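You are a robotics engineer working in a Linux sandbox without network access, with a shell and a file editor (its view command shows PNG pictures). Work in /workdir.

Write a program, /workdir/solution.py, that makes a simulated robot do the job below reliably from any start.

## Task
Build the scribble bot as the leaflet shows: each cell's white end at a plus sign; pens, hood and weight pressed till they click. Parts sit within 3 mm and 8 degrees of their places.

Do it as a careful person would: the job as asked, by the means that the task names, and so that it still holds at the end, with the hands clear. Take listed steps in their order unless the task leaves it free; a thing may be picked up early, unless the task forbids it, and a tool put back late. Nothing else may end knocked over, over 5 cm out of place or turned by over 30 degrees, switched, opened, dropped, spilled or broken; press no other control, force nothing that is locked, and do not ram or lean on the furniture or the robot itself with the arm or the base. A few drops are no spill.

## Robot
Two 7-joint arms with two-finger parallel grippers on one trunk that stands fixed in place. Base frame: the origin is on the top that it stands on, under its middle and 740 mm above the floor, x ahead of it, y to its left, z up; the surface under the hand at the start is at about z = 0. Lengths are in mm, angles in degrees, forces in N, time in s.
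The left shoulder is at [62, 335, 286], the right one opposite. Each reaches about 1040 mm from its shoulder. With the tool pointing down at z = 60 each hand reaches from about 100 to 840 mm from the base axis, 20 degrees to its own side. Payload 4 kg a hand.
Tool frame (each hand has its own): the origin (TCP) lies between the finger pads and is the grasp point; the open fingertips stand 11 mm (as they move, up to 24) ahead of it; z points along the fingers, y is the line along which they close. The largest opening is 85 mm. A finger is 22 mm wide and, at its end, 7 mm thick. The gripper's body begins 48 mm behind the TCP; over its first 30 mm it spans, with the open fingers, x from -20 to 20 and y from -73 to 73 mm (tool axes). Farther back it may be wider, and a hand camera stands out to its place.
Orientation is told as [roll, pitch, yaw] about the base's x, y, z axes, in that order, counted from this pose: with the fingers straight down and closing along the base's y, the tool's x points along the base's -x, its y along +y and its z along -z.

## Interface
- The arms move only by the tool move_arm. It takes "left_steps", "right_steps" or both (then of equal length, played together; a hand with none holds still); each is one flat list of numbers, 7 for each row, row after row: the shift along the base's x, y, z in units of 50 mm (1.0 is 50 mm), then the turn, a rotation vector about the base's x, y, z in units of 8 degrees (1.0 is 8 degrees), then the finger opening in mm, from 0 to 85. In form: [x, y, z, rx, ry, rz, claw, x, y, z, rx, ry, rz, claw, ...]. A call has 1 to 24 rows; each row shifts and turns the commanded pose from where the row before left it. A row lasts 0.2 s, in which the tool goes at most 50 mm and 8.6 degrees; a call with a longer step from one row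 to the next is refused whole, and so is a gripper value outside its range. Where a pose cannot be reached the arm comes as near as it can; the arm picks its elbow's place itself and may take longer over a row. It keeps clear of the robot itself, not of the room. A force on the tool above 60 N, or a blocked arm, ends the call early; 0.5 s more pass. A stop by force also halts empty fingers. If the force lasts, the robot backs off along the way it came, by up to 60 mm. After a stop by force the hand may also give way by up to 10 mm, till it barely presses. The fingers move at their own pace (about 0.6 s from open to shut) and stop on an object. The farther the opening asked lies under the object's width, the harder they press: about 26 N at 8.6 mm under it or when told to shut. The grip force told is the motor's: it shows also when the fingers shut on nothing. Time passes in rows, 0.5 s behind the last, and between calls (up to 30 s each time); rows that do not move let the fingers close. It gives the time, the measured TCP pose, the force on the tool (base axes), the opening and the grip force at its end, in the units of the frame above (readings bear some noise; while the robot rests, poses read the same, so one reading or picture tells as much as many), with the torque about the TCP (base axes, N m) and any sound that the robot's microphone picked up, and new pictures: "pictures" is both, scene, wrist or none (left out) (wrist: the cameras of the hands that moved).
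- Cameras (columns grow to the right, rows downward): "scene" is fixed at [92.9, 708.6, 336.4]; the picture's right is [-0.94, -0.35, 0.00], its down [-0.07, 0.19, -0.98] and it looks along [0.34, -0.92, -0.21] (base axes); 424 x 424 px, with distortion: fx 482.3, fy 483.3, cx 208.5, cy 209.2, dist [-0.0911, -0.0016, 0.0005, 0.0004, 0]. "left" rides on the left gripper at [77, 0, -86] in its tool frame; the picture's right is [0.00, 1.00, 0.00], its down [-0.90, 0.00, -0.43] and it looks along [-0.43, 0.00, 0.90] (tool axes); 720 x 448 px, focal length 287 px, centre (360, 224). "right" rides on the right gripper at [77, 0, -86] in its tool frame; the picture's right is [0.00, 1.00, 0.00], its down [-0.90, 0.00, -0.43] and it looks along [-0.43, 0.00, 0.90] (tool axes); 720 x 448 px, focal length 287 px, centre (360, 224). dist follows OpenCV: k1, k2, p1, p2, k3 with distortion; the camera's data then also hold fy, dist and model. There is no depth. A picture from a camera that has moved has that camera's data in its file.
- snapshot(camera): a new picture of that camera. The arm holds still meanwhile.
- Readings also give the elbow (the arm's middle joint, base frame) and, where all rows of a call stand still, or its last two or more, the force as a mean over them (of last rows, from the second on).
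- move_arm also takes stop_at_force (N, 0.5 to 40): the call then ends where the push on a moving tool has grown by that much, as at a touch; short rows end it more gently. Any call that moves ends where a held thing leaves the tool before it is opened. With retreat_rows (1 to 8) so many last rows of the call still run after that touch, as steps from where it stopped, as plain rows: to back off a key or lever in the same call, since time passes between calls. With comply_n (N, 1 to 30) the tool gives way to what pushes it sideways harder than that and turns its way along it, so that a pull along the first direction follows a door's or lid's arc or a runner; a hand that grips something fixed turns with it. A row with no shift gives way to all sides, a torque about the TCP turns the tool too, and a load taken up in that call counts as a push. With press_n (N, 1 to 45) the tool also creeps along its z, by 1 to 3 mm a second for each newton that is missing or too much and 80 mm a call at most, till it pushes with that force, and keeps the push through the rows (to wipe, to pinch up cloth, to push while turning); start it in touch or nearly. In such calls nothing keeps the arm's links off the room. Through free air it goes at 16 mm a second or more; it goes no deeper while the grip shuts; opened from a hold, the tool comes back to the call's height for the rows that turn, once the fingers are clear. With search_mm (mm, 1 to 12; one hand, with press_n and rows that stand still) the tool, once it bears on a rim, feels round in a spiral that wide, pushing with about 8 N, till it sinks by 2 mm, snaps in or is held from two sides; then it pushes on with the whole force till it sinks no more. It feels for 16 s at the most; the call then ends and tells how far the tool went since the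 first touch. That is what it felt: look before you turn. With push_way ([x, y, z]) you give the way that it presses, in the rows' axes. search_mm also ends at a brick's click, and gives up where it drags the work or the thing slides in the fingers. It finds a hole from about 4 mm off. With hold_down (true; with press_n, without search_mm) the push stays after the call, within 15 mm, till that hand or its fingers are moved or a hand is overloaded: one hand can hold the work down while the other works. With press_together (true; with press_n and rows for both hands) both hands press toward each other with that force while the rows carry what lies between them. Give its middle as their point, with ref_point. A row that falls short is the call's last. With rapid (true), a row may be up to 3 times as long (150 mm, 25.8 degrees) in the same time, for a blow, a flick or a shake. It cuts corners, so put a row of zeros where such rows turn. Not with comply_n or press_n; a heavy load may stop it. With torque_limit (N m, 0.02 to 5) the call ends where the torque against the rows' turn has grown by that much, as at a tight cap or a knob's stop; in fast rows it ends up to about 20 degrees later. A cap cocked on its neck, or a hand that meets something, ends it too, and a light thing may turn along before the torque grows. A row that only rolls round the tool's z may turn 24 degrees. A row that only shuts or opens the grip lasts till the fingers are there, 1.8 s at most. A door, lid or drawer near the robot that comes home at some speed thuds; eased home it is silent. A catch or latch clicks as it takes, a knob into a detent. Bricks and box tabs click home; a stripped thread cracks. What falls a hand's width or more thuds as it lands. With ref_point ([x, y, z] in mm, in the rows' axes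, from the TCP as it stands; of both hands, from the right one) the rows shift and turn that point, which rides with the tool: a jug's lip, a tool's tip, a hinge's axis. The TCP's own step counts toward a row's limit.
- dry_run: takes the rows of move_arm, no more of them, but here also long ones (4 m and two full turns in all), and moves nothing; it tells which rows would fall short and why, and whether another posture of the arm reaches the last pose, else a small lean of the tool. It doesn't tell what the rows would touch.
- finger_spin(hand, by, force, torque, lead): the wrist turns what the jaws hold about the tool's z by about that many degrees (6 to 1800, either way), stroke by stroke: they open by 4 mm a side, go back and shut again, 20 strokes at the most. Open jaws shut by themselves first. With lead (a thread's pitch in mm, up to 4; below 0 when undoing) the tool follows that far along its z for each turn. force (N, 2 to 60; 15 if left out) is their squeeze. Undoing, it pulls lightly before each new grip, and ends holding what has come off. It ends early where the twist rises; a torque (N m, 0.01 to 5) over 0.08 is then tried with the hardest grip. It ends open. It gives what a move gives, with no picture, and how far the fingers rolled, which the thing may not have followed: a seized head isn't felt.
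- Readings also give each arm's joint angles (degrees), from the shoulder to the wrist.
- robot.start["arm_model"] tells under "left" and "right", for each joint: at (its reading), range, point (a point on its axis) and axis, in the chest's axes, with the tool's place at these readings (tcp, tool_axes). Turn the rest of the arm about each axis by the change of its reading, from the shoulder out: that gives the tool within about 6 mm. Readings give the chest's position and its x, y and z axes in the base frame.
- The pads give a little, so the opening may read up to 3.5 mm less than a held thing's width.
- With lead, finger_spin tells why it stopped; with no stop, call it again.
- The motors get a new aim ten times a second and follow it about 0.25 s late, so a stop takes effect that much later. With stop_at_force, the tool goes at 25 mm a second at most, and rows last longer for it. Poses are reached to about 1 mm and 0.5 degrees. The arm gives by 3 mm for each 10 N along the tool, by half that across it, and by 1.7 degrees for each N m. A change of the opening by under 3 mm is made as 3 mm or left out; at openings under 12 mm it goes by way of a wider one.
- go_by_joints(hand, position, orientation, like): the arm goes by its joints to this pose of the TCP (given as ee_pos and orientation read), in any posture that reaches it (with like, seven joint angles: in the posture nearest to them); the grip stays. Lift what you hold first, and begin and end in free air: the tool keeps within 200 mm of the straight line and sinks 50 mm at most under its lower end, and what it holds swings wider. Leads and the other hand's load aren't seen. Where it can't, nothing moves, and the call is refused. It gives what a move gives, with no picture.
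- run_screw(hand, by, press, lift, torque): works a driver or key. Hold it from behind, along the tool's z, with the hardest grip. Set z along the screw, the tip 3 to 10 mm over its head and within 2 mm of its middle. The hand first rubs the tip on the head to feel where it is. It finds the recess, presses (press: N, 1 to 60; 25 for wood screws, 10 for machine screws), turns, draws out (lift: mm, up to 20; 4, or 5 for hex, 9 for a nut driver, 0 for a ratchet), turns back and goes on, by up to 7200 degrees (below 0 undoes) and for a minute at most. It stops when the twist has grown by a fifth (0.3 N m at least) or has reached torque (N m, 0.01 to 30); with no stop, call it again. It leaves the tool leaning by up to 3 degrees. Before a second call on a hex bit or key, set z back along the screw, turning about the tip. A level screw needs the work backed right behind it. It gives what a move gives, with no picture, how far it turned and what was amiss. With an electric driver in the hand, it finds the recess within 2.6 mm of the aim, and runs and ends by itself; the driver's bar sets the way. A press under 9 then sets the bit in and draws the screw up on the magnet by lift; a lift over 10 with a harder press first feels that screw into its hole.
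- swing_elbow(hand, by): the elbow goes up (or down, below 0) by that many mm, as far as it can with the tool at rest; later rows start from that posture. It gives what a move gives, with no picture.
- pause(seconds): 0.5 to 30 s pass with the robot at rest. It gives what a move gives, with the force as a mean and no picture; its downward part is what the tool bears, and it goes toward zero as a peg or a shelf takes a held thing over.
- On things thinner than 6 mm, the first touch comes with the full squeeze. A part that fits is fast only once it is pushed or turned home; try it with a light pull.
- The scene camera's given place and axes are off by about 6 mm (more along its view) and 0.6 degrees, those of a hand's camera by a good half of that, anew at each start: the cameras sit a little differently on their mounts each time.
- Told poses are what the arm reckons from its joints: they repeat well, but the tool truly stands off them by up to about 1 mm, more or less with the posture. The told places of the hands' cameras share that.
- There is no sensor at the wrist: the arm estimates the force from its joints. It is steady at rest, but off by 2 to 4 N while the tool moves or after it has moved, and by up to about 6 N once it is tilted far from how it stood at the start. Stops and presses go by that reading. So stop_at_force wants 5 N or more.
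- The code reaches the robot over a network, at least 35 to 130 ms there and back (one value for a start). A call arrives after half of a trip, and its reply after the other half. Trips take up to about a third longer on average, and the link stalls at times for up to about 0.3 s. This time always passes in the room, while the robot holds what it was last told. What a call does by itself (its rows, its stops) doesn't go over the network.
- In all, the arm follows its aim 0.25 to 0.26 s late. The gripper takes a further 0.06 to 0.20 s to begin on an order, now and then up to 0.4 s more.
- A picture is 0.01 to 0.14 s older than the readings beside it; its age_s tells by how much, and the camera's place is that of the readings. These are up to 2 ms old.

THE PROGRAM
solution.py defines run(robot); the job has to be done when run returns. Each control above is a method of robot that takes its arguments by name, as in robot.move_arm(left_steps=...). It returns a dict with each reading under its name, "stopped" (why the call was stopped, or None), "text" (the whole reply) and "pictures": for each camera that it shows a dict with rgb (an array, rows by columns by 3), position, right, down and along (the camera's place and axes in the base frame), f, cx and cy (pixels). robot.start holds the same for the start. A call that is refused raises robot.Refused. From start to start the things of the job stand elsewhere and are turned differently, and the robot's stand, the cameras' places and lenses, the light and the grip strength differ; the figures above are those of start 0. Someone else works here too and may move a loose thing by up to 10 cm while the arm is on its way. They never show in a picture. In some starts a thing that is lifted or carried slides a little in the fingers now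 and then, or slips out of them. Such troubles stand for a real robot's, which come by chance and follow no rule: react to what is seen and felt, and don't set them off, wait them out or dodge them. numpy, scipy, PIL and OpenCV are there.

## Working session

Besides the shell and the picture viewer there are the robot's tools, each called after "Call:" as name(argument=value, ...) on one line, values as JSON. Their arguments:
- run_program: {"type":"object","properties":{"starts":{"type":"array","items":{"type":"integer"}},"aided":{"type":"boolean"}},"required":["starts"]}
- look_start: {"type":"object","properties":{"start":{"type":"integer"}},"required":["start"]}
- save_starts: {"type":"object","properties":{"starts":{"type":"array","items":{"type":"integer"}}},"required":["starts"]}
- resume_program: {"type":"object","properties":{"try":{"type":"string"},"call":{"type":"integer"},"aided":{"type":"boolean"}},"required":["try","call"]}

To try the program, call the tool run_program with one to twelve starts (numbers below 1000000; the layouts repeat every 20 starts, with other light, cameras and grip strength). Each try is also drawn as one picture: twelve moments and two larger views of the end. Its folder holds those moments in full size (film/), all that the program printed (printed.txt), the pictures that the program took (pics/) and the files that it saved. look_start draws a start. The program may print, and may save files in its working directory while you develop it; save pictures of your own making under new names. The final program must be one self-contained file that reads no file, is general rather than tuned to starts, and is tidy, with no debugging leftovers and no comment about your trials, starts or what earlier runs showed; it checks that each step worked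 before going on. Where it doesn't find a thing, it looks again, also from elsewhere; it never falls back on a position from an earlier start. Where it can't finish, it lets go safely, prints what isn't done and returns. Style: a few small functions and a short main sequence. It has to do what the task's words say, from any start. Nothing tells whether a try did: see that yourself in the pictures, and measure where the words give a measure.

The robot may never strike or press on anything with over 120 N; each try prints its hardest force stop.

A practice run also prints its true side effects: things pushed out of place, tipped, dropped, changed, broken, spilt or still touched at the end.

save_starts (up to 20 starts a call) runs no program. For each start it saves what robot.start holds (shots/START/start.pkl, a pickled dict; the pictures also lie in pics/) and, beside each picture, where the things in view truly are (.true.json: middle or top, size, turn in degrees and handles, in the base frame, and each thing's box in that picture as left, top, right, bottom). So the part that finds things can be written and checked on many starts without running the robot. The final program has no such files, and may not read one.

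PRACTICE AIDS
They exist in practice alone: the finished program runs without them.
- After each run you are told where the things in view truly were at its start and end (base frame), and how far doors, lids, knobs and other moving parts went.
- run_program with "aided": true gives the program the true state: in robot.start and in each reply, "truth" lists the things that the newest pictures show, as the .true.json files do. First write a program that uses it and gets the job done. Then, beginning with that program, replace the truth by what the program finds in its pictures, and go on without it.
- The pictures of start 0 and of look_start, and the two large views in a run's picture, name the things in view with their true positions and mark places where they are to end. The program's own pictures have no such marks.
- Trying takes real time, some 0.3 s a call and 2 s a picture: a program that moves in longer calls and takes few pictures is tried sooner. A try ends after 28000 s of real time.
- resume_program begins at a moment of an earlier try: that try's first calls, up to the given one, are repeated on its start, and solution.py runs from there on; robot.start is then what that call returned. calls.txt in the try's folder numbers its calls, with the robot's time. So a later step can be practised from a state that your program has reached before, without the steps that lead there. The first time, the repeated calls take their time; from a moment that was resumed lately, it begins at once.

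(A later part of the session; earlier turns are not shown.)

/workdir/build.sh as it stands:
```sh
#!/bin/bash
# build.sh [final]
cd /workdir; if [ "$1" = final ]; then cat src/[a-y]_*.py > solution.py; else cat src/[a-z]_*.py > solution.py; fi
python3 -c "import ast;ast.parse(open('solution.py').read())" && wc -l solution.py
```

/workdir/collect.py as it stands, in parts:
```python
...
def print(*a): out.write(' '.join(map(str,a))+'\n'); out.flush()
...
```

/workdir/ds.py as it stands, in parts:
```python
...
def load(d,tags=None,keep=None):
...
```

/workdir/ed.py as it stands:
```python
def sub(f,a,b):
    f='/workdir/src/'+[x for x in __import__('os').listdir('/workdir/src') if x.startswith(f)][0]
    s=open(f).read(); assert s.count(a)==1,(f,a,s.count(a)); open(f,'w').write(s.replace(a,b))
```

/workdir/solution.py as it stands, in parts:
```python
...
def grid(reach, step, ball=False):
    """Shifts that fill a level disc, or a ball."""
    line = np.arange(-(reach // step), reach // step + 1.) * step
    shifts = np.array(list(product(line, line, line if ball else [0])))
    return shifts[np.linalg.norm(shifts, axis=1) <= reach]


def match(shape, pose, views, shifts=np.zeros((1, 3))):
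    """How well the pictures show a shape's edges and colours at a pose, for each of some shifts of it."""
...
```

```bash
cd /workdir && cat src/d_fit.py src/e_hand.py
```

```text
# ---------------------------------------------------------------- fitting shapes to pictures

LOOSE = (3, 3, 3, 10, 10, 10)  # how far a fit may shift and turn a guess


def grid(reach, step, ball=False):
    """Shifts that fill a level disc, or a ball."""
    line = np.arange(-(reach // step), reach // step + 1.) * step
    shifts = np.array(list(product(line, line, line if ball else [0])))
    return shifts[np.linalg.norm(shifts, axis=1) <= reach]


def match(shape, pose, views, shifts=np.zeros((1, 3))):
    """How well the pictures show a shape's edges and colours at a pose, for each of some shifts of it."""
    def shifted(view, points):
        pixels = view.project(points)
        return pixels + np.tensordot(shifts, view.project(points + np.eye(3)[:, None]) - pixels, 1)

    edges, colours = [np.zeros((len(shifts), 20))], [np.zeros((len(shifts), 1))]
    for view in views:
        points, _, normals = view.trace(shape, pose)
        doubled = np.c_[normals[:, 0] ** 2 - normals[:, 1] ** 2, 2 * normals.prod(1)]
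        edges.append(np.einsum('snk,nk->sn', sample(view.grain, shifted(view, pose(points))), doubled))
        for drum in shape.drums:
            if drum.colour:
                core = pose([(drum.x, drum.y, z) for z in np.linspace(drum.low, drum.high, 7)[1::2]])
                colours.append(view.likeness(drum.colour, shifted(view, core[view.shows(core)])))
    return np.hstack(edges).mean(1) + 0.4 * np.hstack(colours).mean(1)


def search(shape, poses, views, shifts):
    """Each pose at its best shift, the best matching first."""
    scores = [match(shape, pose, views, shifts) for pose in poses]
    order = np.argsort([-score.max() for score in scores])
    return [poses[i].moved(shifts[scores[i].argmax()]) for i in order]


def solve(edges, pose, prior, spread, hand=None):
    """The pose that best meets some edges and lies within a spread (shift, turn) of a prior one.

    With a hand, its camera's calibration is adjusted too.
    """
    def misfit(x):
        if hand:
            hand.lens = x[6:]
        trial = prior.moved(x[:3], x[3:6])
        errors = [((view.project(trial(points)) - found) * normals).sum(1) for view, points, found, normals, _ in edges]
        return np.concatenate([np.arctan(error) * weight for error, weight in zip(errors, weights)] + [x / spread])

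    weights = [edge[4] * 12 / np.sqrt(len(edge[4]) + 20) for edge in edges]
    start = np.r_[pose.p - prior.p, turn_between(prior.R, pose.R)]
    if hand:
        start, spread = np.r_[start, hand.lens], np.r_[spread, 5, 5, 6, 0.5, 0.5, 0.5, 0.6]
    step = least_squares(lambda x: misfit(start + x), 0 * start, max_nfev=8, ftol=1e-3, x_scale=10).x
    misfit(start + step)
    return prior.moved((start + step)[:3], (start + step)[3:6])


def fit(shape, prior, views, spread, reaches=(3, 2, 1.5), hand=None):
    """Settles a shape on the edges near a pose."""
    pose = prior
    for reach in reaches:
        pose = solve([view.edges(shape, pose, reach) for view in views], pose, prior, spread, hand)
    return pose


def ground_map(colour, views, points, leaflet=None):
    """How much the pictures agree that each point of a grid has a colour. The leaflet's prints don't count."""
    flat, total, count = points.reshape(-1, 3), np.zeros(points.size // 3), 0.3
    for view in views:
        shown = view.shows(flat)
        if leaflet:
            eye, local = leaflet.inverse()(view.camera().p), leaflet.inverse()(flat)
            normal = np.cross(*np.diff(LEAFLET.corners[:3], axis=0))
            hit = eye + (local - eye) * (eye @ normal / ((eye - local) @ normal))[:, None]
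            shown &= ~((abs(hit[:, 1]) < 215) & (hit[:, 2] > -5) & (hit[:, 2] < eye[2]))
        total, count = total + view.likeness(colour, view.project(flat)) * shown, count + shown
    return (total / count).reshape(points.shape[:-1])


def peaks(strength, points, count, apart=25):
    """The points at the highest peaks of a map."""
    for _ in range(count):
        if strength.max() > 0.06:
            place = points[np.unravel_index(strength.argmax(), strength.shape)]
            strength = strength * (np.linalg.norm((points - place)[..., :2], axis=-1) > apart)
            yield place


def placings(part, place, attitudes):
    """Poses with a part's coloured patch at a place, for each (yaw, pitch, tilt) that doesn't look like another."""
    marks = np.array([[drum.x, drum.y, drum.high] for drum in part.shape.drums])
    turns = Rotation.from_euler('ZYX', list(attitudes), degrees=True).as_matrix()
    distinct = {tuple(np.round(marks @ R.T, 1).ravel() + 0): R for R in turns}.values()
    return [Pose(place - R @ middle(part.shape.drums[0]), R) for R in distinct]


def resting(part, place, relief, views):
    """Guesses for a part that stands or lies as it usually does, or where it is expected."""
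    near = relief.heights(place + grid(30, 5))
    attitudes = ((yaw, 0, tilt) for tilt in part.tilts for yaw in range(0, 360, 45 if tilt % 90 else 15))
    poses = [pose.at_height(ground + lowest(part.shape, pose.R)) for pose in placings(part, place, attitudes)
             for ground in GROUNDS if (abs(near - ground) < 1).any()]
    poses += [part.pose] if part.pose and np.linalg.norm((part.pose.p - place)[:2]) < 30 else []
    return search(part.shape, poses, views, grid(14, 2))


def askew(part, place, relief, views):
    """Guesses for a part that leans on something."""
    points = place + grid(27, 3, ball=True)
    colour = ground_map(part.shape.drums[0].colour, views, points)
    attitudes = (product(range(0, 360, 15), [0], range(0, 181, 15)) if part.round
                 else product(range(0, 360, 30), (-40, -20, 0, 20, 40), range(0, 360, 45)))
    poses = placings(part, points[colour >= 0.8 * colour.max()].mean(0), attitudes)
    poses = [pose for pose in poses if pose.p[2] > lowest(part.shape, pose.R) - 10]
    rough = [fit(part.shape, pose, views, LOOSE) for pose in search(part.shape, poses, views, grid(7, 2, ball=True))[:6]]
    return search(part.shape, rough, views, grid(6, 1.5, ball=True))


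def at_rest(part, pose):
    """A fitted pose, levelled and set on the ground where it nearly is so."""
    ups = [turn([tilt, 0, 0])[2] for tilt in part.tilts if tilt % 90 == 0]
    if part.round:
        ups = [turn(UP * (heading(pose.R[2]) - 90)) @ up for up in ups]
    up = pose.R @ max(ups, key=lambda up: up @ pose.R[2])
    R = swing(up, UP) @ pose.R if angle(up, UP) < 6 else pose.R
    height = min((ground + lowest(part.shape, R) for ground in GROUNDS), key=lambda z: abs(z - pose.p[2]))
    return Pose(pose.p, R).at_height(height if abs(height - pose.p[2]) < 4 else pose.p[2])


def right_way_up(pose, views):
    """The weight's pose, turned over if need be: the hole in its hub, a dark spot, marks its underside."""
    hub, doubt = WEIGHT.drums[0], 0
    for view in views:
        facing = unit(view.camera().p - pose.p) @ pose.axis
        centre, ring = (pose(disc(hub.x, 0, radius, hub.high * np.sign(facing))) for radius in (0.7, 4))
        if abs(facing) > 0.65 and view.shows(ring).all():
            inner, outer = (sample(view.tones, view.project(points))[:, 2] for points in (centre, ring))
            doubt += facing * (np.median(outer) - inner.min() - 0.3)
    return pose.moved(0, 180 * pose.R[:, 0]) if doubt > 0 else pose


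def recognise(part, place, relief, views, guesses):
    """The best match and pose for a part whose coloured patch was seen at a place."""
    views = sorted(views, key=lambda v: np.linalg.norm(v.camera().p - place) + 1e3 * ~v.shows(place[None])[0])[:3]
    fits = [fit(part.shape, pose, views, LOOSE) for pose in guesses(part, place, relief, views)[:6]]
    fits = [right_way_up(pose, views) if part.shape is WEIGHT else pose for pose in fits]
    scores = [match(part.shape, pose, views)[0] + 0.005 * pose.axis[2] for pose in fits]
    return (max(scores), at_rest(part, fits[np.argmax(scores)])) if fits else (0, None)


# ---------------------------------------------------------------- the hands

UPPER_ARM, FOREARM, WRIST_TO_TCP = 420.8, 314.4, 309.5
TRAVEL_HEIGHT = 260


def between(start, end, step=45, laps=0):
    """The poses of a straight move, one for each row. It may take a lap more or less round the vertical."""
    shift, yaw = end.p - start.p, twist(start.R[:, 1], end.R[:, 1], UP)
    lean, yaw = turn_between(start.R, turn(-UP * yaw) @ end.R), yaw + 360 * laps
    count = int(max(np.linalg.norm(shift) / step, (abs(yaw) + np.linalg.norm(lean)) / 8)) + 1
    return [start.moved(share * shift, share * lean).moved(0, UP * share * yaw) for share in np.linspace(0, 1, count + 1)]


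def footprint(tool):
    """Where the wrist and the camera stand over the table."""
    return tool([[0, 0, -WRIST_TO_TCP], [77, 0, -86]])[:, :2]


class Hand:
    """One arm: its readings, its commanded pose and its camera's calibration."""

    def __init__(self, robot, side, sounds):
        self.robot, self.side, self.sounds, start = robot, side, sounds, robot.start
        self.sign = 1 if side == 'left' else -1
        self.shoulder = np.add(start['chest position'], start['arm_model'][side]['point'][1])
        self.parking = np.array([430, 400 * self.sign, 380])
        self.barred = []  # poses that proved out of reach
        self.read(start)
        self.aim, self.opening = self.pose, min(self.width, 85)
        self.mount = self.pose.inverse() @ camera_pose(start['pictures'][side])
        self.lens = np.zeros(7)  # corrections to the camera's place, turn and focal length
        self.board_tone = np.array([-0.18, 0.14, 4.3])  # the board's blue as this camera sees it

    def read(self, reply):
        angles = Rotation.from_euler('xyz', reply[self.side + '_orientation'], degrees=True)
        self.pose = Pose(np.array(reply[self.side + '_ee_pos']), angles.as_matrix() @ turn([0, 180, 0]))
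        self.width, self.elbow = reply[self.side + '_grip_width'], np.array(reply[self.side + '_elbow'])

    def call(self, control, **arguments):
        """Uses a control of the robot, and notes its readings and the sounds of catches."""
        reply = getattr(self.robot, control)(**arguments)
        self.sounds += re.findall('snap|click|pop', ' '.join(re.findall('heard:.*', reply['text'])))
        if control not in ('snapshot', 'dry_run'):
            self.read(reply)
        return reply

    def posture(self, pose):
        """The joint angles that reach a pose with the elbow up, or None if they are near a limit."""
        reach = pose([0, 0, -WRIST_TO_TCP]) - self.shoulder
        length = np.linalg.norm(reach)
        if not 250 < length < 715 or reach[0] < -0.2 * abs(reach[1]) or np.hypot(*reach[:2]) < 120:
            return None
        across = unit(np.cross(UP, reach))
        lift = np.arccos((UPPER_ARM ** 2 + length ** 2 - FOREARM ** 2) / (2 * UPPER_ARM * length))
        upper = turn(-across * np.degrees(lift)) @ unit(reach)
        fore = unit(reach - UPPER_ARM * upper)
        bend = unit(np.cross(fore, pose.axis))
        joints = [-self.sign * heading(reach), twist(UP, upper, across), 0, angle(upper, fore),
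                  self.sign * twist(across, bend, fore), angle(fore, pose.axis),
                  self.sign * twist(-bend, pose.R[:, 1], pose.axis)]
        bent = abs(joints[4]) < 100 and joints[5] > 20 or abs(joints[4]) < 12 and joints[5] > 5
        return joints if bent and joints[5] < 113 and abs(joints[6]) < 166 else None

    def follows(self, way, roll=7):
        """Tells whether the joints can go along some poses. Asked to roll its forearm fast, the arm swings its elbow."""
        postures = [self.posture(pose) for pose in way]
        return all(postures) and (abs(np.diff(postures, axis=0)) < [45, 45, 45, 45, roll, 90, 90]).all()

    def reaches(self, pose):
        """Tells whether the arm gets down to a pose, clear of the other arm in its parking place."""
        mirrored = pose([0, 0, -WRIST_TO_TCP])[:2] * [1, -1]
        return (np.hypot(*(mirrored - self.shoulder[:2])) > 135 and np.hypot(*(mirrored - self.parking[:2])) > 200
                and all(abs(footprint(pose) - footprint(other)).max() > 30 for other in self.barred)
                and self.follows([pose, pose.at_height(max(pose.p[2], TRAVEL_HEIGHT))], 35))

    def tuck_elbow(self):
        """Raises the elbow again if it has swung out to the side."""
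        across = unit(np.cross(UP, self.pose([0, 0, -WRIST_TO_TCP]) - self.shoulder))
        if self.sign * (self.elbow - self.shoulder) @ across > 70:
            self.call('swing_elbow', hand=self.side, by=150)

    def steps(self, way):
        rows = [np.r_[(b.p - a.p) / 50, turn_between(a.R, b.R) / 8, self.opening] for a, b in zip(way, way[1:])]
        return {self.side + '_steps': np.round(rows, 5).ravel().tolist()}

    def move(self, pose=None, opening=None, step=45, laps=0, rows=1, **options):
        """Goes straight to a pose, or stands still for some rows. Tells whether it was unhindered."""
        self.opening = self.opening if opening is None else min(opening, 85)
        way = between(self.aim, pose, step, laps) if pose else [self.aim] * (rows + 1)
        count = 24 if options else 5
        for first in range(0, len(way) - 1, count):
            if len(way) > 3 and not options:
                self.tuck_elbow()
            reply = self.call('move_arm', **self.steps(way[first:first + count + 1]), **options)
            short = 'out of reach' in reply['text']
            self.barred += way[-1:] if short and way[-1].p[2] < TRAVEL_HEIGHT else []
            done = not (short or reply['stopped'])
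            if not done:
                break
        self.aim = pose or self.aim
        error = turn_between(self.aim.R, self.pose.R)
        trust = 1 if not done or np.linalg.norm(self.pose.p - self.aim.p) > 1.5 else 0.3
        self.aim = self.aim.moved(trust * (self.pose.p - self.aim.p), trust * error)
        return done

    def feel(self, pose, force=6):
        """Creeps to a pose and stops at a touch. Tells whether it got there."""
        return self.move(pose, step=5, stop_at_force=force)

    def press(self, force, **options):
        self.move(rows=4, press_n=force, push_way=[0, 0, -1], **options)

    def rise(self, height=TRAVEL_HEIGHT):
        if self.pose.p[2] < height - 20:
            self.move(self.aim.at_height(height))

    def travel(self, pose):
        """Goes up and over to above a pose. Tells whether it can go straight down to it from there."""
        above = pose.at_height(max(pose.p[2], TRAVEL_HEIGHT))
        if not self.posture(above):
            return False
        self.rise()
        angles = Rotation.from_matrix(above.R @ turn([0, 180, 0])).as_euler('xyz', degrees=True)
        try:
            stopped = self.call('go_by_joints', hand=self.side, position=above.p.tolist(), orientation=angles.tolist(),
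                                like=[float(joint) for joint in self.posture(above)])['stopped']
            self.aim = self.pose if stopped else above
            if stopped or 'fall short' not in self.call('dry_run', **self.steps(between(above, pose)))['text']:
                return not stopped
        except self.robot.Refused:
            pass
        self.barred.append(pose)
        return False

    def park(self):
        self.rise(self.parking[2])
        if not self.travel(pointing_down(self.parking, 150 * self.sign)):
            raise Trouble(f'the {self.side} hand did not get out of the way')

    def look(self):
        self.call('pause', seconds=0.5)
        return View(self, self.call('snapshot', camera=self.side)['pictures'][self.side])


def camera_pose(picture):
    axes = np.array([picture['right'], picture['down'], picture['along']]).T
    return Pose(np.array(picture['position']), Rotation.from_matrix(axes).as_matrix())


def stations(hand, point, direction, height):
    """Tool poses at a height from which the camera sees a point, each with how ill it suits the direction."""
    for yaw, lean, ahead, aside in product(range(0, 360, 20), (0, 20, -20), (5, 15, 25), (0, 25, -25)):
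        tool = pointing_down([0, 0, height], yaw, lean)
        eye, ray = tool(hand.mount.p), tool.R @ [-np.tan(np.radians(ahead)), np.tan(np.radians(aside)), 1]
        shift = point - eye - ray * (point - eye)[2] / ray[2]
        yield angle(ray, direction) + 0.2 * (abs(lean) + abs(aside) + abs(ahead - 15)), tool.moved(shift)
```

```bash
cd /workdir && cat src/f_bench.py src/g_plan.py
```

```text
# ---------------------------------------------------------------- the bench

class Relief:
    """The heights of the things on the table, widened by each of four margins."""

    ORIGIN, MARGINS = np.array([150, 750]), (1, 3, 5, 8)

    def __init__(self, blocks):
        self.plain = np.zeros((1500, 1000), np.float32)
        for block in sorted(blocks, key=lambda block: block[:, 2].max()):
            corners = cv2.convexHull(np.round(block[:, :2] + self.ORIGIN).astype(np.int32))
            cv2.fillConvexPoly(self.plain, corners, block[:, 2].max())
        kernels = (cv2.getStructuringElement(cv2.MORPH_ELLIPSE, (2 * margin + 1,) * 2) for margin in self.MARGINS)
        self.widened = np.dstack([cv2.dilate(self.plain, kernel) for kernel in kernels])

    def heights(self, points):
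        return sample(self.plain, np.round(points[..., :2] + self.ORIGIN))

    def gaps(self, points):
        """For each margin, how far the points stay over the things."""
        return (points[:, 2:] - sample(self.widened, points[:, :2] + self.ORIGIN)).min(0)

    def cleared(self, tool, body, most):
        """A tool pose, raised clear of the things by so much at most, with a cost for how tight it is."""
        lifts = np.maximum(0, 1.2 - self.gaps(tool(body)))
        costs = np.where(lifts <= most, [45, 15, 5, 0] + 4 * lifts, np.inf)
        return costs.min(), tool.moved(UP * lifts[costs.argmin()])

    def room(self, points):
        """How far the bare board reaches round each point."""
        distances = cv2.distanceTransform(np.uint8(abs(self.plain - GROUNDS[1]) < 0.5), cv2.DIST_L2, 5)
        return sample(distances, points[..., :2] + self.ORIGIN)


class Bench:
    """The hands, and where the deck, the board, the leaflet and the parts are."""

    def __init__(self, robot):
        self.sounds = []
        self.hands = [Hand(robot, side, self.sounds) for side in ('left', 'right')]
        self.busy = self.deck = self.board = self.leaflet = None
        self.parts = kit((1, -1))

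    def relief(self, without=None):
        fixed = ((self.deck, DECK_BLOCKS), (self.board, BOARD_BLOCKS), (self.leaflet, LEAFLET_BLOCKS))
        loose = [part.pose(hull(drum)) for part in self.parts if part.pose and part is not without
                 for drum in part.shape.drums]
        return Relief(ROBOT_BLOCKS + loose + [pose(block) for pose, blocks in fixed for block in blocks])

    def assembly(self):
        """The deck and what stands fast on it, as one shape."""
        fast = [(drum, *part.seat.p) for part in self.parts if part.done() and part.round and part.seat.axis[2] > 0.5
                for drum in part.shape.drums]
        return Shape(DECK.drums + [Drum(drum.radius, z + drum.low, z + drum.high, None, x, y)
                                   for drum, x, y, z in fast if z + drum.low > 74])

    def screens(self, without=None):
        return [(part.shape, part.pose) for part in self.parts if part.seated and part is not without]

    def at_seat(self, part):
        """Tells whether a part was last known to be over its seat."""
        return np.linalg.norm((part.pose.p - self.deck(part.seat.p))[:2]) < 12

    def clicked(self):
        """Tells whether a catch was heard to take, and not to let go again."""
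        return bool(self.sounds) and self.sounds[-1] != 'pop'

    def bring(self, hand, pose):
        """Takes a hand to above a pose, with the other out of its way."""
        if self.busy not in (None, hand):
            self.busy.park()
        self.busy = hand
        return hand.travel(pose)

    def effort(self, hand, point):
        return np.linalg.norm(point - hand.shoulder) / 10 + 10 * (hand is not self.busy)

    def look_at(self, point, directions, heights=(100, 160), subject=None):
        """Pictures of a point, as nearly along each direction as a hand can get."""
        relief, body, views = self.relief(subject), gripper(85), []
        top = np.r_[point[:2], max(point[2], relief.heights(point) + 4)]
        for direction in directions:
            options = [(cost + self.effort(hand, point) + (height - heights[0]) / 4, hand, pose)
                       for hand, height in product(self.hands, heights)
                       for cost, pose in stations(hand, point, direction, height)]
            fit_ones = ((hand, pose) for _, hand, pose in sorted(options, key=lambda option: option[0])
                        if relief.gaps(pose(body))[-1] > 25 and hand.reaches(pose)
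                        and (not subject or relief.gaps(np.linspace(top, pose(hand.mount.p), 30)[3:])[1] > 0))
            for hand, pose in islice(fit_ones, 4):
                if self.bring(hand, pose) and hand.move(pose, opening=85):
                    views.append(hand.look())
                    break
        return views


def around(count, start=0, slant=0.55):
    """Downward directions from so many sides."""
    return [turn(UP * (start + 360 * k / count)) @ [slant, 0, -1] for k in range(count)]


# ---------------------------------------------------------------- finding things

# Matches: beyond doubt, enough to go by, worth a closer look, enough where a thing should be, and better than chance.
SURE, FOUND, LIKELY, CONFIRMED, GLIMPSED = 0.75, 0.6, 0.5, 0.45, 0.15


def table_grid(frame, xs, ys, z):
    return frame(np.stack(np.meshgrid(np.arange(*xs, 4), np.arange(*ys, 4), [z]), -1)[:, :, 0])


def deck_in(view):
    """The deck's pose if a picture shows it: a yellow patch amid the board's blue."""
    points = table_grid(level(0, 0), (150, 600), (-450, 450), 62)
    strength = blurred(ground_map('yellow', [view], points), 5) * blurred(ground_map('board', [view], points), 20)
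    for place in peaks(3 * strength, points, 2):
        poses = [level(*place[:2], yaw=yaw) for yaw in range(-24, 25, 4)]
        pose = fit(DECK, search(DECK, poses, [view], grid(32, 2))[0], [view], (5, 5, 6, 0.1, 0.1, 3))
        if match(DECK, pose, [view])[0] > 0.55:
            return pose.at_height(0)


def find_deck(bench, start):
    """Looks for the deck in the first pictures, then from high over the table."""
    def views():
        yield from [View(hand, start['pictures'][hand.side]) for hand in bench.hands]
        for hand in bench.hands:
            hand.park()
        for y, hand in product((0, 150, 300), bench.hands):
            if bench.bring(hand, pointing_down([380, hand.sign * y, 380], 90 * hand.sign, 20)):
                yield hand.look()

    bench.deck = bench.board = next(filter(None, map(deck_in, views())), None)
    if not bench.deck:
        raise Trouble('the deck is not to be seen')
    bench.leaflet = bench.board @ level(170, 0)
    for hand in bench.hands[::-1]:
        hand.park()
    bench.busy = None


def calibrate(bench, hand):
    """Turns a hand over the deck to learn how its camera sits and sees colours. Gives the pictures."""
    views, deck = [], bench.deck
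    for wrist, height in ((45, 150), (135, 235), (225, 150), (315, 235)):
        pose = pointing_down(deck.p + UP * height, heading(deck.p - hand.shoulder) + hand.sign * wrist)
        if not (hand.reaches(pose) and bench.bring(hand, pose) and hand.move(pose, opening=85)):
            raise Trouble(f'the {hand.side} hand does not get over the deck')
        views.append(hand.look())
    guesses = [deck.spun(yaw).at_height(z) for yaw in (-2, 0, 2) for z in range(-24, 25, 3)]
    starts = [search(DECK, guesses, [view], grid(28, 1.2))[0] for view in views]
    edges = [view.edges(DECK, fit(DECK, pose, [view], (5, 5, 5, 0.2, 0.2, 3)), 1.5) for view, pose in zip(views, starts)]
    spread = (12, 12, 0.1, 0.4, 0.4, 3)
    deck = fit(DECK, solve(edges, deck, deck, spread, hand), views, spread, (2, 1.5), hand)
    if min(match(DECK, deck, [view])[0] for view in views) < 0.45:
        raise Trouble(f'the {hand.side} camera could not be calibrated')
    bench.deck = level(*deck.p[:2], yaw=heading(deck.R[:, 0]))
    points = bench.deck(grid(145, 5) + UP * GROUNDS[1])
    tones = np.vstack([sample(view.tones, view.project(points[view.shows(points)])) for view in views])
    hand.board_tone = np.median(tones[tones[:, 0] < tones[:, 1]], 0)
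    return views


def plus_ends(bench, views):
    """For each bay, which way along the deck's y its red plus sign lies."""
    def redness(x, end):
        points = bench.deck(grid(2, 1) + [x, BAY_Y + 18 * end, GROUNDS[2]])
        return np.mean([sample(view.tones, view.project(points))[:, 0] for view in views])

    return [1 if redness(x, 1) > redness(x, -1) else -1 for x in BAYS]


def survey(bench, attempt=0):
    """Pictures of the whole work area; each attempt takes them from another side."""
    places = [(x * side, y) for y, side in zip((-310, -105, 105, 310), (1, -1, 1, -1)) for x in (90, -110)]
    direction = around(1, 130 * attempt, 0.4 * bool(attempt))
    return [view for x, y in places for view in bench.look_at(bench.board([x, y, 12]), direction, (270,))]


def find_furniture(bench, views):
    bench.board = fit(BOARD, bench.deck, views, (2, 2, 0.01, 0.01, 0.01, 1), (6, 3, 2))
    shifts = np.array(list(product(range(-15, 16, 3), range(-120, 121, 3), [0])), float) @ bench.board.R.T
    poses = [bench.board @ level(178, 0, yaw=yaw) for yaw in range(-5, 6)]
    bench.leaflet = fit(LEAFLET, search(LEAFLET, poses, views, shifts)[0], views, (3, 3, 0.01, 0.01, 0.01, 1))


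def spot(bench, part, views, guesses):
    """Where the pictures show a part: (match, pose) pairs, without the place of its twin."""
    patch, relief = part.shape.drums[0], bench.relief(part)
    layers = np.array([table_grid(bench.board, (-300, 240), (-460, 460), z) for z in (10, 30, 52, 75, 95, 118)])
    ground = relief.heights(layers[0])
    props = cv2.dilate(ground * (ground < 125), np.ones((15, 15)))
    borne = (layers[..., 2] > ground - 4) & (layers[..., 2] < props + 55)
    colour = ground_map(patch.colour, views, layers, bench.leaflet) * borne
    strength = np.array([blurred(layer, patch.radius / 7) - blurred(layer, patch.radius / 2 + 2) for layer in colour])
    others = [other.pose.p for other in bench.parts if other.pose and other is not part]
    for place in peaks(strength, layers, 4):
        score, pose = recognise(part, place, relief, views, guesses)
        if pose and all(np.linalg.norm(pose.p - other) > 10 for other in others):
            if pose(middle(patch))[2] > relief.heights(pose(middle(patch))) - 6:
                yield score, pose


def update(bench, part, views, least):
    """Sets a part's pose from some pictures. Tells whether they show it. Where it is expected, less will do."""
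    found = list(spot(bench, part, views, resting))
    if not any(score > SURE for score, _ in found):
        found += [(score - 0.1, pose) for score, pose in spot(bench, part, views, askew)]
    found = [(score + 0.1 * bool(part.pose and np.linalg.norm(pose.p - part.pose.p) < 15), pose) for score, pose in found]
    score, pose = max(found, key=itemgetter(0), default=(0, None))
    part.pose = pose if score > least else None
    return score > least


def locate(bench, part, attempt):
    """Measures a part from close by. If it isn't where it was, the table is searched for it."""
    for again in range(attempt, attempt + 7):
        if part.pose:
            place = part.pose.p
            views = bench.look_at(place, around(3, 40 * again), subject=part)
            if update(bench, part, views, FOUND) and np.linalg.norm(part.pose.p - place) < 30:
                return
        else:
            update(bench, part, survey(bench, again), LIKELY)
    raise Trouble(f'the {part.name} is not to be found')


# ---------------------------------------------------------------- planning grips

Goal = namedtuple('Goal', 'cost pose is_seat')
WIDE, NARROW = 9, 4.5  # how much wider than a part the open fingers stand


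class Grip:
    """A part in a hand, or as it will be held."""

    def __init__(self, hand, part, hold, held, play):
        self.hand, self.part, self.hold, self.play = hand, part, hold, play
        self.held = held  # the part's pose in the tool frame

    def tool(self, pose):
        """The tool pose that brings the part to a pose. A lying roller is rolled so that the tool is over it."""
        if self.part.round and abs(pose.axis[2]) < 0.5:
            pose = pose.spun(twist(pose.R @ self.held.R[2], -UP, pose.axis))
        return pose @ self.held.inverse()

    def firm(self):
        return abs(self.hand.width - self.hold.width) < 4.5

    def pose(self):
        return self.hand.pose @ self.held


def tool_at(point, hold, R, relief):
    """The cost, tool pose and play of a hold. In a tight place the fingers open less, or sit off its point."""
    best = np.inf, None, None
    for play, aside in product((WIDE, NARROW), (0, -3, 3, -5, 5, -7, 7)):
        extra = aside ** 2 / 2 + 6 * (WIDE - play)
        if extra < best[0]:
            tool = Pose(point + R @ [aside, 0, hold.depth - fingertips(hold.width)], R)
            cost, tool = relief.cleared(tool, gripper(hold.width + play), max(0, hold.depth - 1.5))
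            best = min(best, (cost + extra, tool, play), key=itemgetter(0))
    return best


def grips(bench, part, pose, relief, leans=range(-45, 46, 15)):
    """The ways to take a part at a pose, each with its cost."""
    for hold in part.holds:
        along = pose.R @ unit(np.array(hold.line or UP))
        for yaw, lean in product(heading(along) * (abs(along[2]) < 0.9) + np.arange(0, 360, 15), leans):
            R = pointing_down(UP, yaw, lean).R
            line = along * (along @ R[:, 1]) if hold.line else R[:, 1] - along * (along @ R[:, 1])
            if angle(line, R[:, 1]) < 8:
                cost, tool, play = tool_at(pose(hold.point), hold, swing(R[:, 1], line) @ R, relief)
                cost += 0.4 * abs(lean) + 30 * part.holds.index(hold)
                for hand in bench.hands:
                    if tool and part.missed(tool) < 2 and hand.reaches(tool):
                        effort = bench.effort(hand, tool.p) / 2 + 70 * part.missed(tool)
                        yield cost + effort, Grip(hand, part, hold, tool.inverse() @ pose, play)


def seat_goals(bench, part):
    seat = bench.deck @ part.seat
    return [Goal(0, seat.spun(spin), True) for spin in (range(0, 360, 15) if part.round and seat.axis[2] > 0.5 else [0])]


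def board_goals(bench, part, relief):
    """Poses on free spots of the board. They cost what it takes to go on from there to the seat."""
    points = table_grid(bench.board, (-90, 90), (-280, 280), GROUNDS[1])
    room = relief.room(points)
    for place, tilt, yaw in product(peaks(room * (room > 30), points, 8, 55), part.rests, range(0, 360, 30)):
        R = turn(UP * yaw) @ turn([tilt, 0, 0])
        pose = Pose(place + UP * lowest(part.shape, R), R)
        if yaw == 0 or tilt or not part.round:
            onward = min((cost + 3 * angle(grip.tool(part.seat).axis, -UP)
                          for cost, grip in grips(bench, part, pose, relief, (-45, 0, 45))), default=np.inf)
        yield Goal(onward - relief.room(place) / 4, pose, False)


def best_plan(ways, goals, relief, attempt):
    """The cheapest grip and goal that go together, or None. Later attempts vary the choice."""
    chance, options = np.random.default_rng(attempt), []
    for (cost, grip), goal in product(ways, goals):
        tool = grip.tool(goal.pose)
        tilt = angle(tool.axis, -UP)
        if tilt < (grip.part.lean if goal.is_seat else 50) and abs(tool.R[2, 1]) < 0.2:
            cost += goal.cost + (2 if goal.is_seat else 0.5) * tilt + 4 * attempt * chance.random()
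            options.append((cost, grip, goal, tool))
    least, best = np.inf, None
    for cost, grip, goal, tool in sorted(options, key=itemgetter(0)):
        if cost < least:
            play, lift = (2, 1.5) if goal.is_seat else (WIDE, 12)
            extra, raised = relief.cleared(tool, gripper(grip.hold.width + play), lift)
            if cost + extra < least and grip.hand.reaches(tool):
                least, best = cost + extra, (grip, goal._replace(pose=raised @ grip.held))
    return best


def plan(bench, part, attempt, grip=None, to_seat=True):
    """A grip, unless the part is held already, and a goal: its seat if that can be, else a spot on the board."""
    relief = bench.relief(part)
    ways = [(0, grip)] if grip else list(grips(bench, part, part.pose, relief))
    direct = [way for way in ways if to_seat and way[1].hold is part.holds[0]]
    return (best_plan(direct, seat_goals(bench, part), relief, attempt)
            or best_plan(ways, board_goals(bench, part, relief), relief, attempt) or (grip, None))


def courses(bench, part, relief, attempt):
    """Free straight ways from a part to where it could be gripped: (frame at its foot with x ahead, length)."""
    along = heading(part.pose.axis if part.round else part.pose.R[:, 0])
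    yaws = np.r_[along, along + 180, heading(bench.board.R[:, 0]) + np.arange(0, 360, 15)]
    foot = part.pose.p[2] - lowest(part.shape, part.pose.R)
    for length, yaw in product((40, 80, 130, 200, 280, 360), np.random.default_rng(attempt).permutation(yaws)):
        course = level(*part.pose.p[:2], foot + 3, yaw)
        if (relief.gaps(np.linspace(course.p, course([length, 0, 0])))[0] > 0
                and any(grips(bench, part, part.pose.moved(course.R[:, 0] * length), relief, [0]))):
            yield course, length


def shoves(bench, part, attempt):
    """Ways to push a part out of a corner with the shut fingers: (hand, first and last tool pose)."""
    relief, slants = bench.relief(part), ((0, 0, 0), (0, 20, 0), (0, -20, 0), (15, 0, 0), (-15, 0, 0))
    for course, length in courses(bench, part, relief, attempt):
        way, points = course.R[:, 0], course.inverse()(part.pose(skin(part.shape)))
        for aside, slant, yaw in product((0, 7, -7), slants, range(0, 360, 90)):
            behind = points[abs(points[:, 1] - aside) < 13, 0].min() - 14
            tip = course @ pointing_down([behind, aside, 0], yaw) @ Pose(0 * UP, turn(slant))
            swept = np.vstack([gripper(0) + tip.R.T @ way * s for s in range(0, length + 6, 5)])
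            cost, first = relief.cleared(tip.moved(-tip.axis * fingertips(0)), swept, np.ptp(points[:, 2]) / 2)
            for hand in bench.hands:
                if cost < np.inf and hand.reaches(first) and hand.reaches(first.moved(way * length)):
                    yield hand, first, first.moved(way * (length + 5))
```

```bash
cd /workdir && cat > t44.py <<'E'
import pickle, numpy as np,sys
np.set_printoptions(precision=1,suppress=True)
O=pickle.load(open('held.pkl','rb'))
for (a,cap,b,margin) in ((.004,.08,.004,.08),(.004,.08,.004,.12)):
  print('---',a,cap,b,margin)
  for run,t,part,m0,e0,C in O:
    c=[x for x in C if (a,cap,b) in x[0]][0]
    d=min(a*c[1],cap)+b*c[2]
    e=c[4] if c[3]-d>m0+margin else e0
    n=np.linalg.norm
    if abs(n(e)-n(e0))>1.5 or n(e)>5: print(run,round(t),part,f'm0 {m0:.2f} m1 {c[3]:.2f} sw{c[1]} sl{c[2]:.0f}',e0,c[4],'TAKE' if e is not e0 else '', 'WORSE' if n(e)>n(e0)+1 else '')
E
python3 t44.py | cut -c1-130 | head -120
```

```text
--- 0.004 0.08 0.004 0.08
019_start2 1166 hood m0 0.44 m1 0.67 sw24 sl7 [ 1.1 -0.7 -0.1] [ 1.9 -1.6 -4.8] TAKE WORSE
019_start8 1024 hood m0 0.39 m1 0.61 sw8 sl7 [-0.6  0.7 -0.5] [ 0.5 -1.2 -5. ] TAKE WORSE
019_start8 1026 hood m0 0.60 m1 0.64 sw12 sl8 [ 0.3 -1.5 -4.9] [-1.8  2.4 -4.5]  
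022_start11 813 motor m0 0.48 m1 0.92 sw0 sl4 [-0.2  0.4 -0.7] [-0.4  1.2 -5.5] TAKE WORSE
022_start12 1366 green pen m0 0.61 m1 0.74 sw4 sl4 [ 3.  -0.1  0.3] [ 4.6 -0.2 -1.8] TAKE WORSE
023_start71 612 motor m0 0.74 m1 0.90 sw0 sl5 [ 0.4  0.2 -2.1] [-0.5  1.7 -6.5] TAKE WORSE
024_start1 1213 motor m0 0.80 m1 0.91 sw0 sl8 [-0.4  0.1 -0.6] [-2.   0.8 -7.9] TAKE WORSE
024_start1 1851 green pen m0 0.70 m1 0.78 sw8 sl4 [-0.3 -0.5  5.2] [-0.2  0.6  4.8]  
024_start12 1033 hood m0 0.48 m1 0.82 sw0 sl5 [ 0.1 -0.  -5.5] [ 0.   0.1 -0.5] TAKE 
024_start12 2022 red pen m0 0.54 m1 0.69 sw4 sl8 [1.2 0.  1.5] [-2.1  0.  -4.1] TAKE WORSE
024_start12 2109 red pen m0 0.48 m1 0.89 sw20 sl8 [13.7  0.1 -4.9] [2.8 0.3 5.3] TAKE 
024_start12 2153 red pen m0 0.84 m1 0.84 sw0 sl0 [-0.3 -0.3  5.1] [-0.3 -0.3  5.1]  
024_start12 2182 red pen m0 0.67 m1 0.90 sw8 sl2 [3.7 1.6 4.6] [-1.8 -0.1  3.6] TAKE 
024_start3 1324 green pen m0 0.64 m1 0.91 sw8 sl1 [ 0.2 -2.7  3.8] [0.4 1.9 2. ] TAKE 
025_start10 1266 green pen m0 0.58 m1 0.73 sw0 sl10 [ 1.6 -1.3 -0.7] [-0.8  0.3  4.5] TAKE WORSE
025_start10 1350 green pen m0 0.48 m1 0.89 sw52 sl20 [ 10.3 -34.4  -9.2] [ 0.3 -0.9  2.5] TAKE 
025_start10 1352 green pen m0 0.59 m1 0.67 sw8 sl9 [  9.6 -34.9 -10.3] [  7.2 -25.7 -10.1]  
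025_start10 1599 green pen m0 0.52 m1 0.42 sw48 sl17 [ 1.  -0.6  5.6] [ 3.8 -4.8 -6.5]  
025_start10 1601 green pen m0 0.54 m1 0.34 sw48 sl32 [ 1.2 -1.2  5.9] [ -1.7   3.6 -16.1]  
025_start14 1465 green pen m0 0.66 m1 0.81 sw4 sl11 [-0.8  0.5  0.6] [ 3.3 -1.9 -1.2] TAKE WORSE
025_start14 1468 green pen m0 0.71 m1 0.72 sw0 sl0 [-1.5  0.4  5.3] [-1.4  0.4  4.9]  
025_start5 1294 green pen m0 0.54 m1 0.87 sw48 sl20 [ -9.2 -32.9  -9.5] [ 0.4 -0.9  3.1] TAKE 
025_start5 1296 green pen m0 0.61 m1 0.84 sw48 sl16 [-10.  -34.  -11.4] [-1.  -3.7  3. ] TAKE 
025_start5 2912 weight m0 0.46 m1 0.74 sw64 sl4 [ 0.4 -1.2 -4. ] [-0.   0.5 -0.1] TAKE 
025_start5 2914 weight m0 0.52 m1 0.74 sw64 sl6 [-0.6 -0.7 -4.3] [-0.7  1.6  0. ] TAKE 
025_start76 1474 blue pen m0 0.50 m1 0.69 sw40 sl5 [-1.1  0.9 14.6] [19.2 -4.  17. ] TAKE WORSE
025_start77 1858 red pen m0 0.49 m1 0.68 sw4 sl4 [0.  0.7 0.1] [ 2.2  1.9 -0.2] TAKE WORSE
--- 0.004 0.08 0.004 0.12
019_start2 1166 hood m0 0.44 m1 0.67 sw24 sl7 [ 1.1 -0.7 -0.1] [ 1.9 -1.6 -4.8] TAKE WORSE
019_start8 1024 hood m0 0.39 m1 0.61 sw8 sl7 [-0.6  0.7 -0.5] [ 0.5 -1.2 -5. ] TAKE WORSE
019_start8 1026 hood m0 0.60 m1 0.64 sw12 sl8 [ 0.3 -1.5 -4.9] [-1.8  2.4 -4.5]  
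022_start11 813 motor m0 0.48 m1 0.92 sw0 sl4 [-0.2  0.4 -0.7] [-0.4  1.2 -5.5] TAKE WORSE
023_start71 612 motor m0 0.74 m1 0.90 sw0 sl5 [ 0.4  0.2 -2.1] [-0.5  1.7 -6.5] TAKE WORSE
024_start1 1851 green pen m0 0.70 m1 0.78 sw8 sl4 [-0.3 -0.5  5.2] [-0.2  0.6  4.8]  
024_start12 1033 hood m0 0.48 m1 0.82 sw0 sl5 [ 0.1 -0.  -5.5] [ 0.   0.1 -0.5] TAKE 
024_start12 2109 red pen m0 0.48 m1 0.89 sw20 sl8 [13.7  0.1 -4.9] [2.8 0.3 5.3] TAKE 
024_start12 2153 red pen m0 0.84 m1 0.84 sw0 sl0 [-0.3 -0.3  5.1] [-0.3 -0.3  5.1]  
024_start12 2182 red pen m0 0.67 m1 0.90 sw8 sl2 [3.7 1.6 4.6] [-1.8 -0.1  3.6] TAKE 
024_start3 1324 green pen m0 0.64 m1 0.91 sw8 sl1 [ 0.2 -2.7  3.8] [0.4 1.9 2. ] TAKE 
025_start10 1350 green pen m0 0.48 m1 0.89 sw52 sl20 [ 10.3 -34.4  -9.2] [ 0.3 -0.9  2.5] TAKE 
025_start10 1352 green pen m0 0.59 m1 0.67 sw8 sl9 [  9.6 -34.9 -10.3] [  7.2 -25.7 -10.1]  
025_start10 1599 green pen m0 0.52 m1 0.42 sw48 sl17 [ 1.  -0.6  5.6] [ 3.8 -4.8 -6.5]  
025_start10 1601 green pen m0 0.54 m1 0.34 sw48 sl32 [ 1.2 -1.2  5.9] [ -1.7   3.6 -16.1]  
025_start14 1468 green pen m0 0.71 m1 0.72 sw0 sl0 [-1.5  0.4  5.3] [-1.4  0.4  4.9]  
025_start5 1294 green pen m0 0.54 m1 0.87 sw48 sl20 [ -9.2 -32.9  -9.5] [ 0.4 -0.9  3.1] TAKE 
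025_start5 1296 green pen m0 0.61 m1 0.84 sw48 sl16 [-10.  -34.  -11.4] [-1.  -3.7  3. ]  
025_start5 2912 weight m0 0.46 m1 0.74 sw64 sl4 [ 0.4 -1.2 -4. ] [-0.   0.5 -0.1] TAKE 
025_start76 1474 blue pen m0 0.50 m1 0.69 sw40 sl5 [-1.1  0.9 14.6] [19.2 -4.  17. ]  
025_start77 1858 red pen m0 0.49 m1 0.68 sw4 sl4 [0.  0.7 0.1] [ 2.2  1.9 -0.2] TAKE WORSE
```

```bash
cd /workdir && cat ed.py && python3 - <<'E'
from ed import sub
sub('h',"grid(12, 1)[:, [0, 2, 1]], np.arange(-92, 93, 4)","grid(17, 1)[:, [0, 2, 1]], np.arange(-92, 93, 4)")
sub('h',"np.minimum(0.004 * abs(swings), 0.16)","np.minimum(0.004 * abs(swings), 0.08)")
sub('h',"[0.016, 0.016, 0.008]","[0.008, 0.008, 0.004]")
sub('h',"match(shape, held, views)[0] + 0.05 else held","match(shape, held, views)[0] + 0.12 else held")
E
sed -i 's/^TIGHT = .*/TIGHT = ()/' src/z_debug.py
cp -r src src_ctx7
./build.sh final; awk 'length>120{print FILENAME":"FNR": "length}' src/[a-y]_*.py; python3 -m pyflakes solution.py 2>&1 | head
```

```text
def sub(f,a,b):
    f='/workdir/src/'+[x for x in __import__('os').listdir('/workdir/src') if x.startswith(f)][0]
    s=open(f).read(); assert s.count(a)==1,(f,a,s.count(a)); open(f,'w').write(s.replace(a,b))
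1237 solution.py
src/b_shapes.py:152: 123
src/b_shapes.py:160: 130
src/b_shapes.py:164: 126
src/b_shapes.py:167: 122
src/b_shapes.py:173: 135
src/d_fit.py:116: 121
src/e_hand.py:12: 122
src/e_hand.py:66: 121
src/f_bench.py:151: 121
src/f_bench.py:208: 122
src/g_plan.py:57: 121
src/h_steps.py:27: 123
src/h_steps.py:40: 123
src/h_steps.py:45: 122
src/h_steps.py:139: 133
python3.13: No module named pyflakes
```

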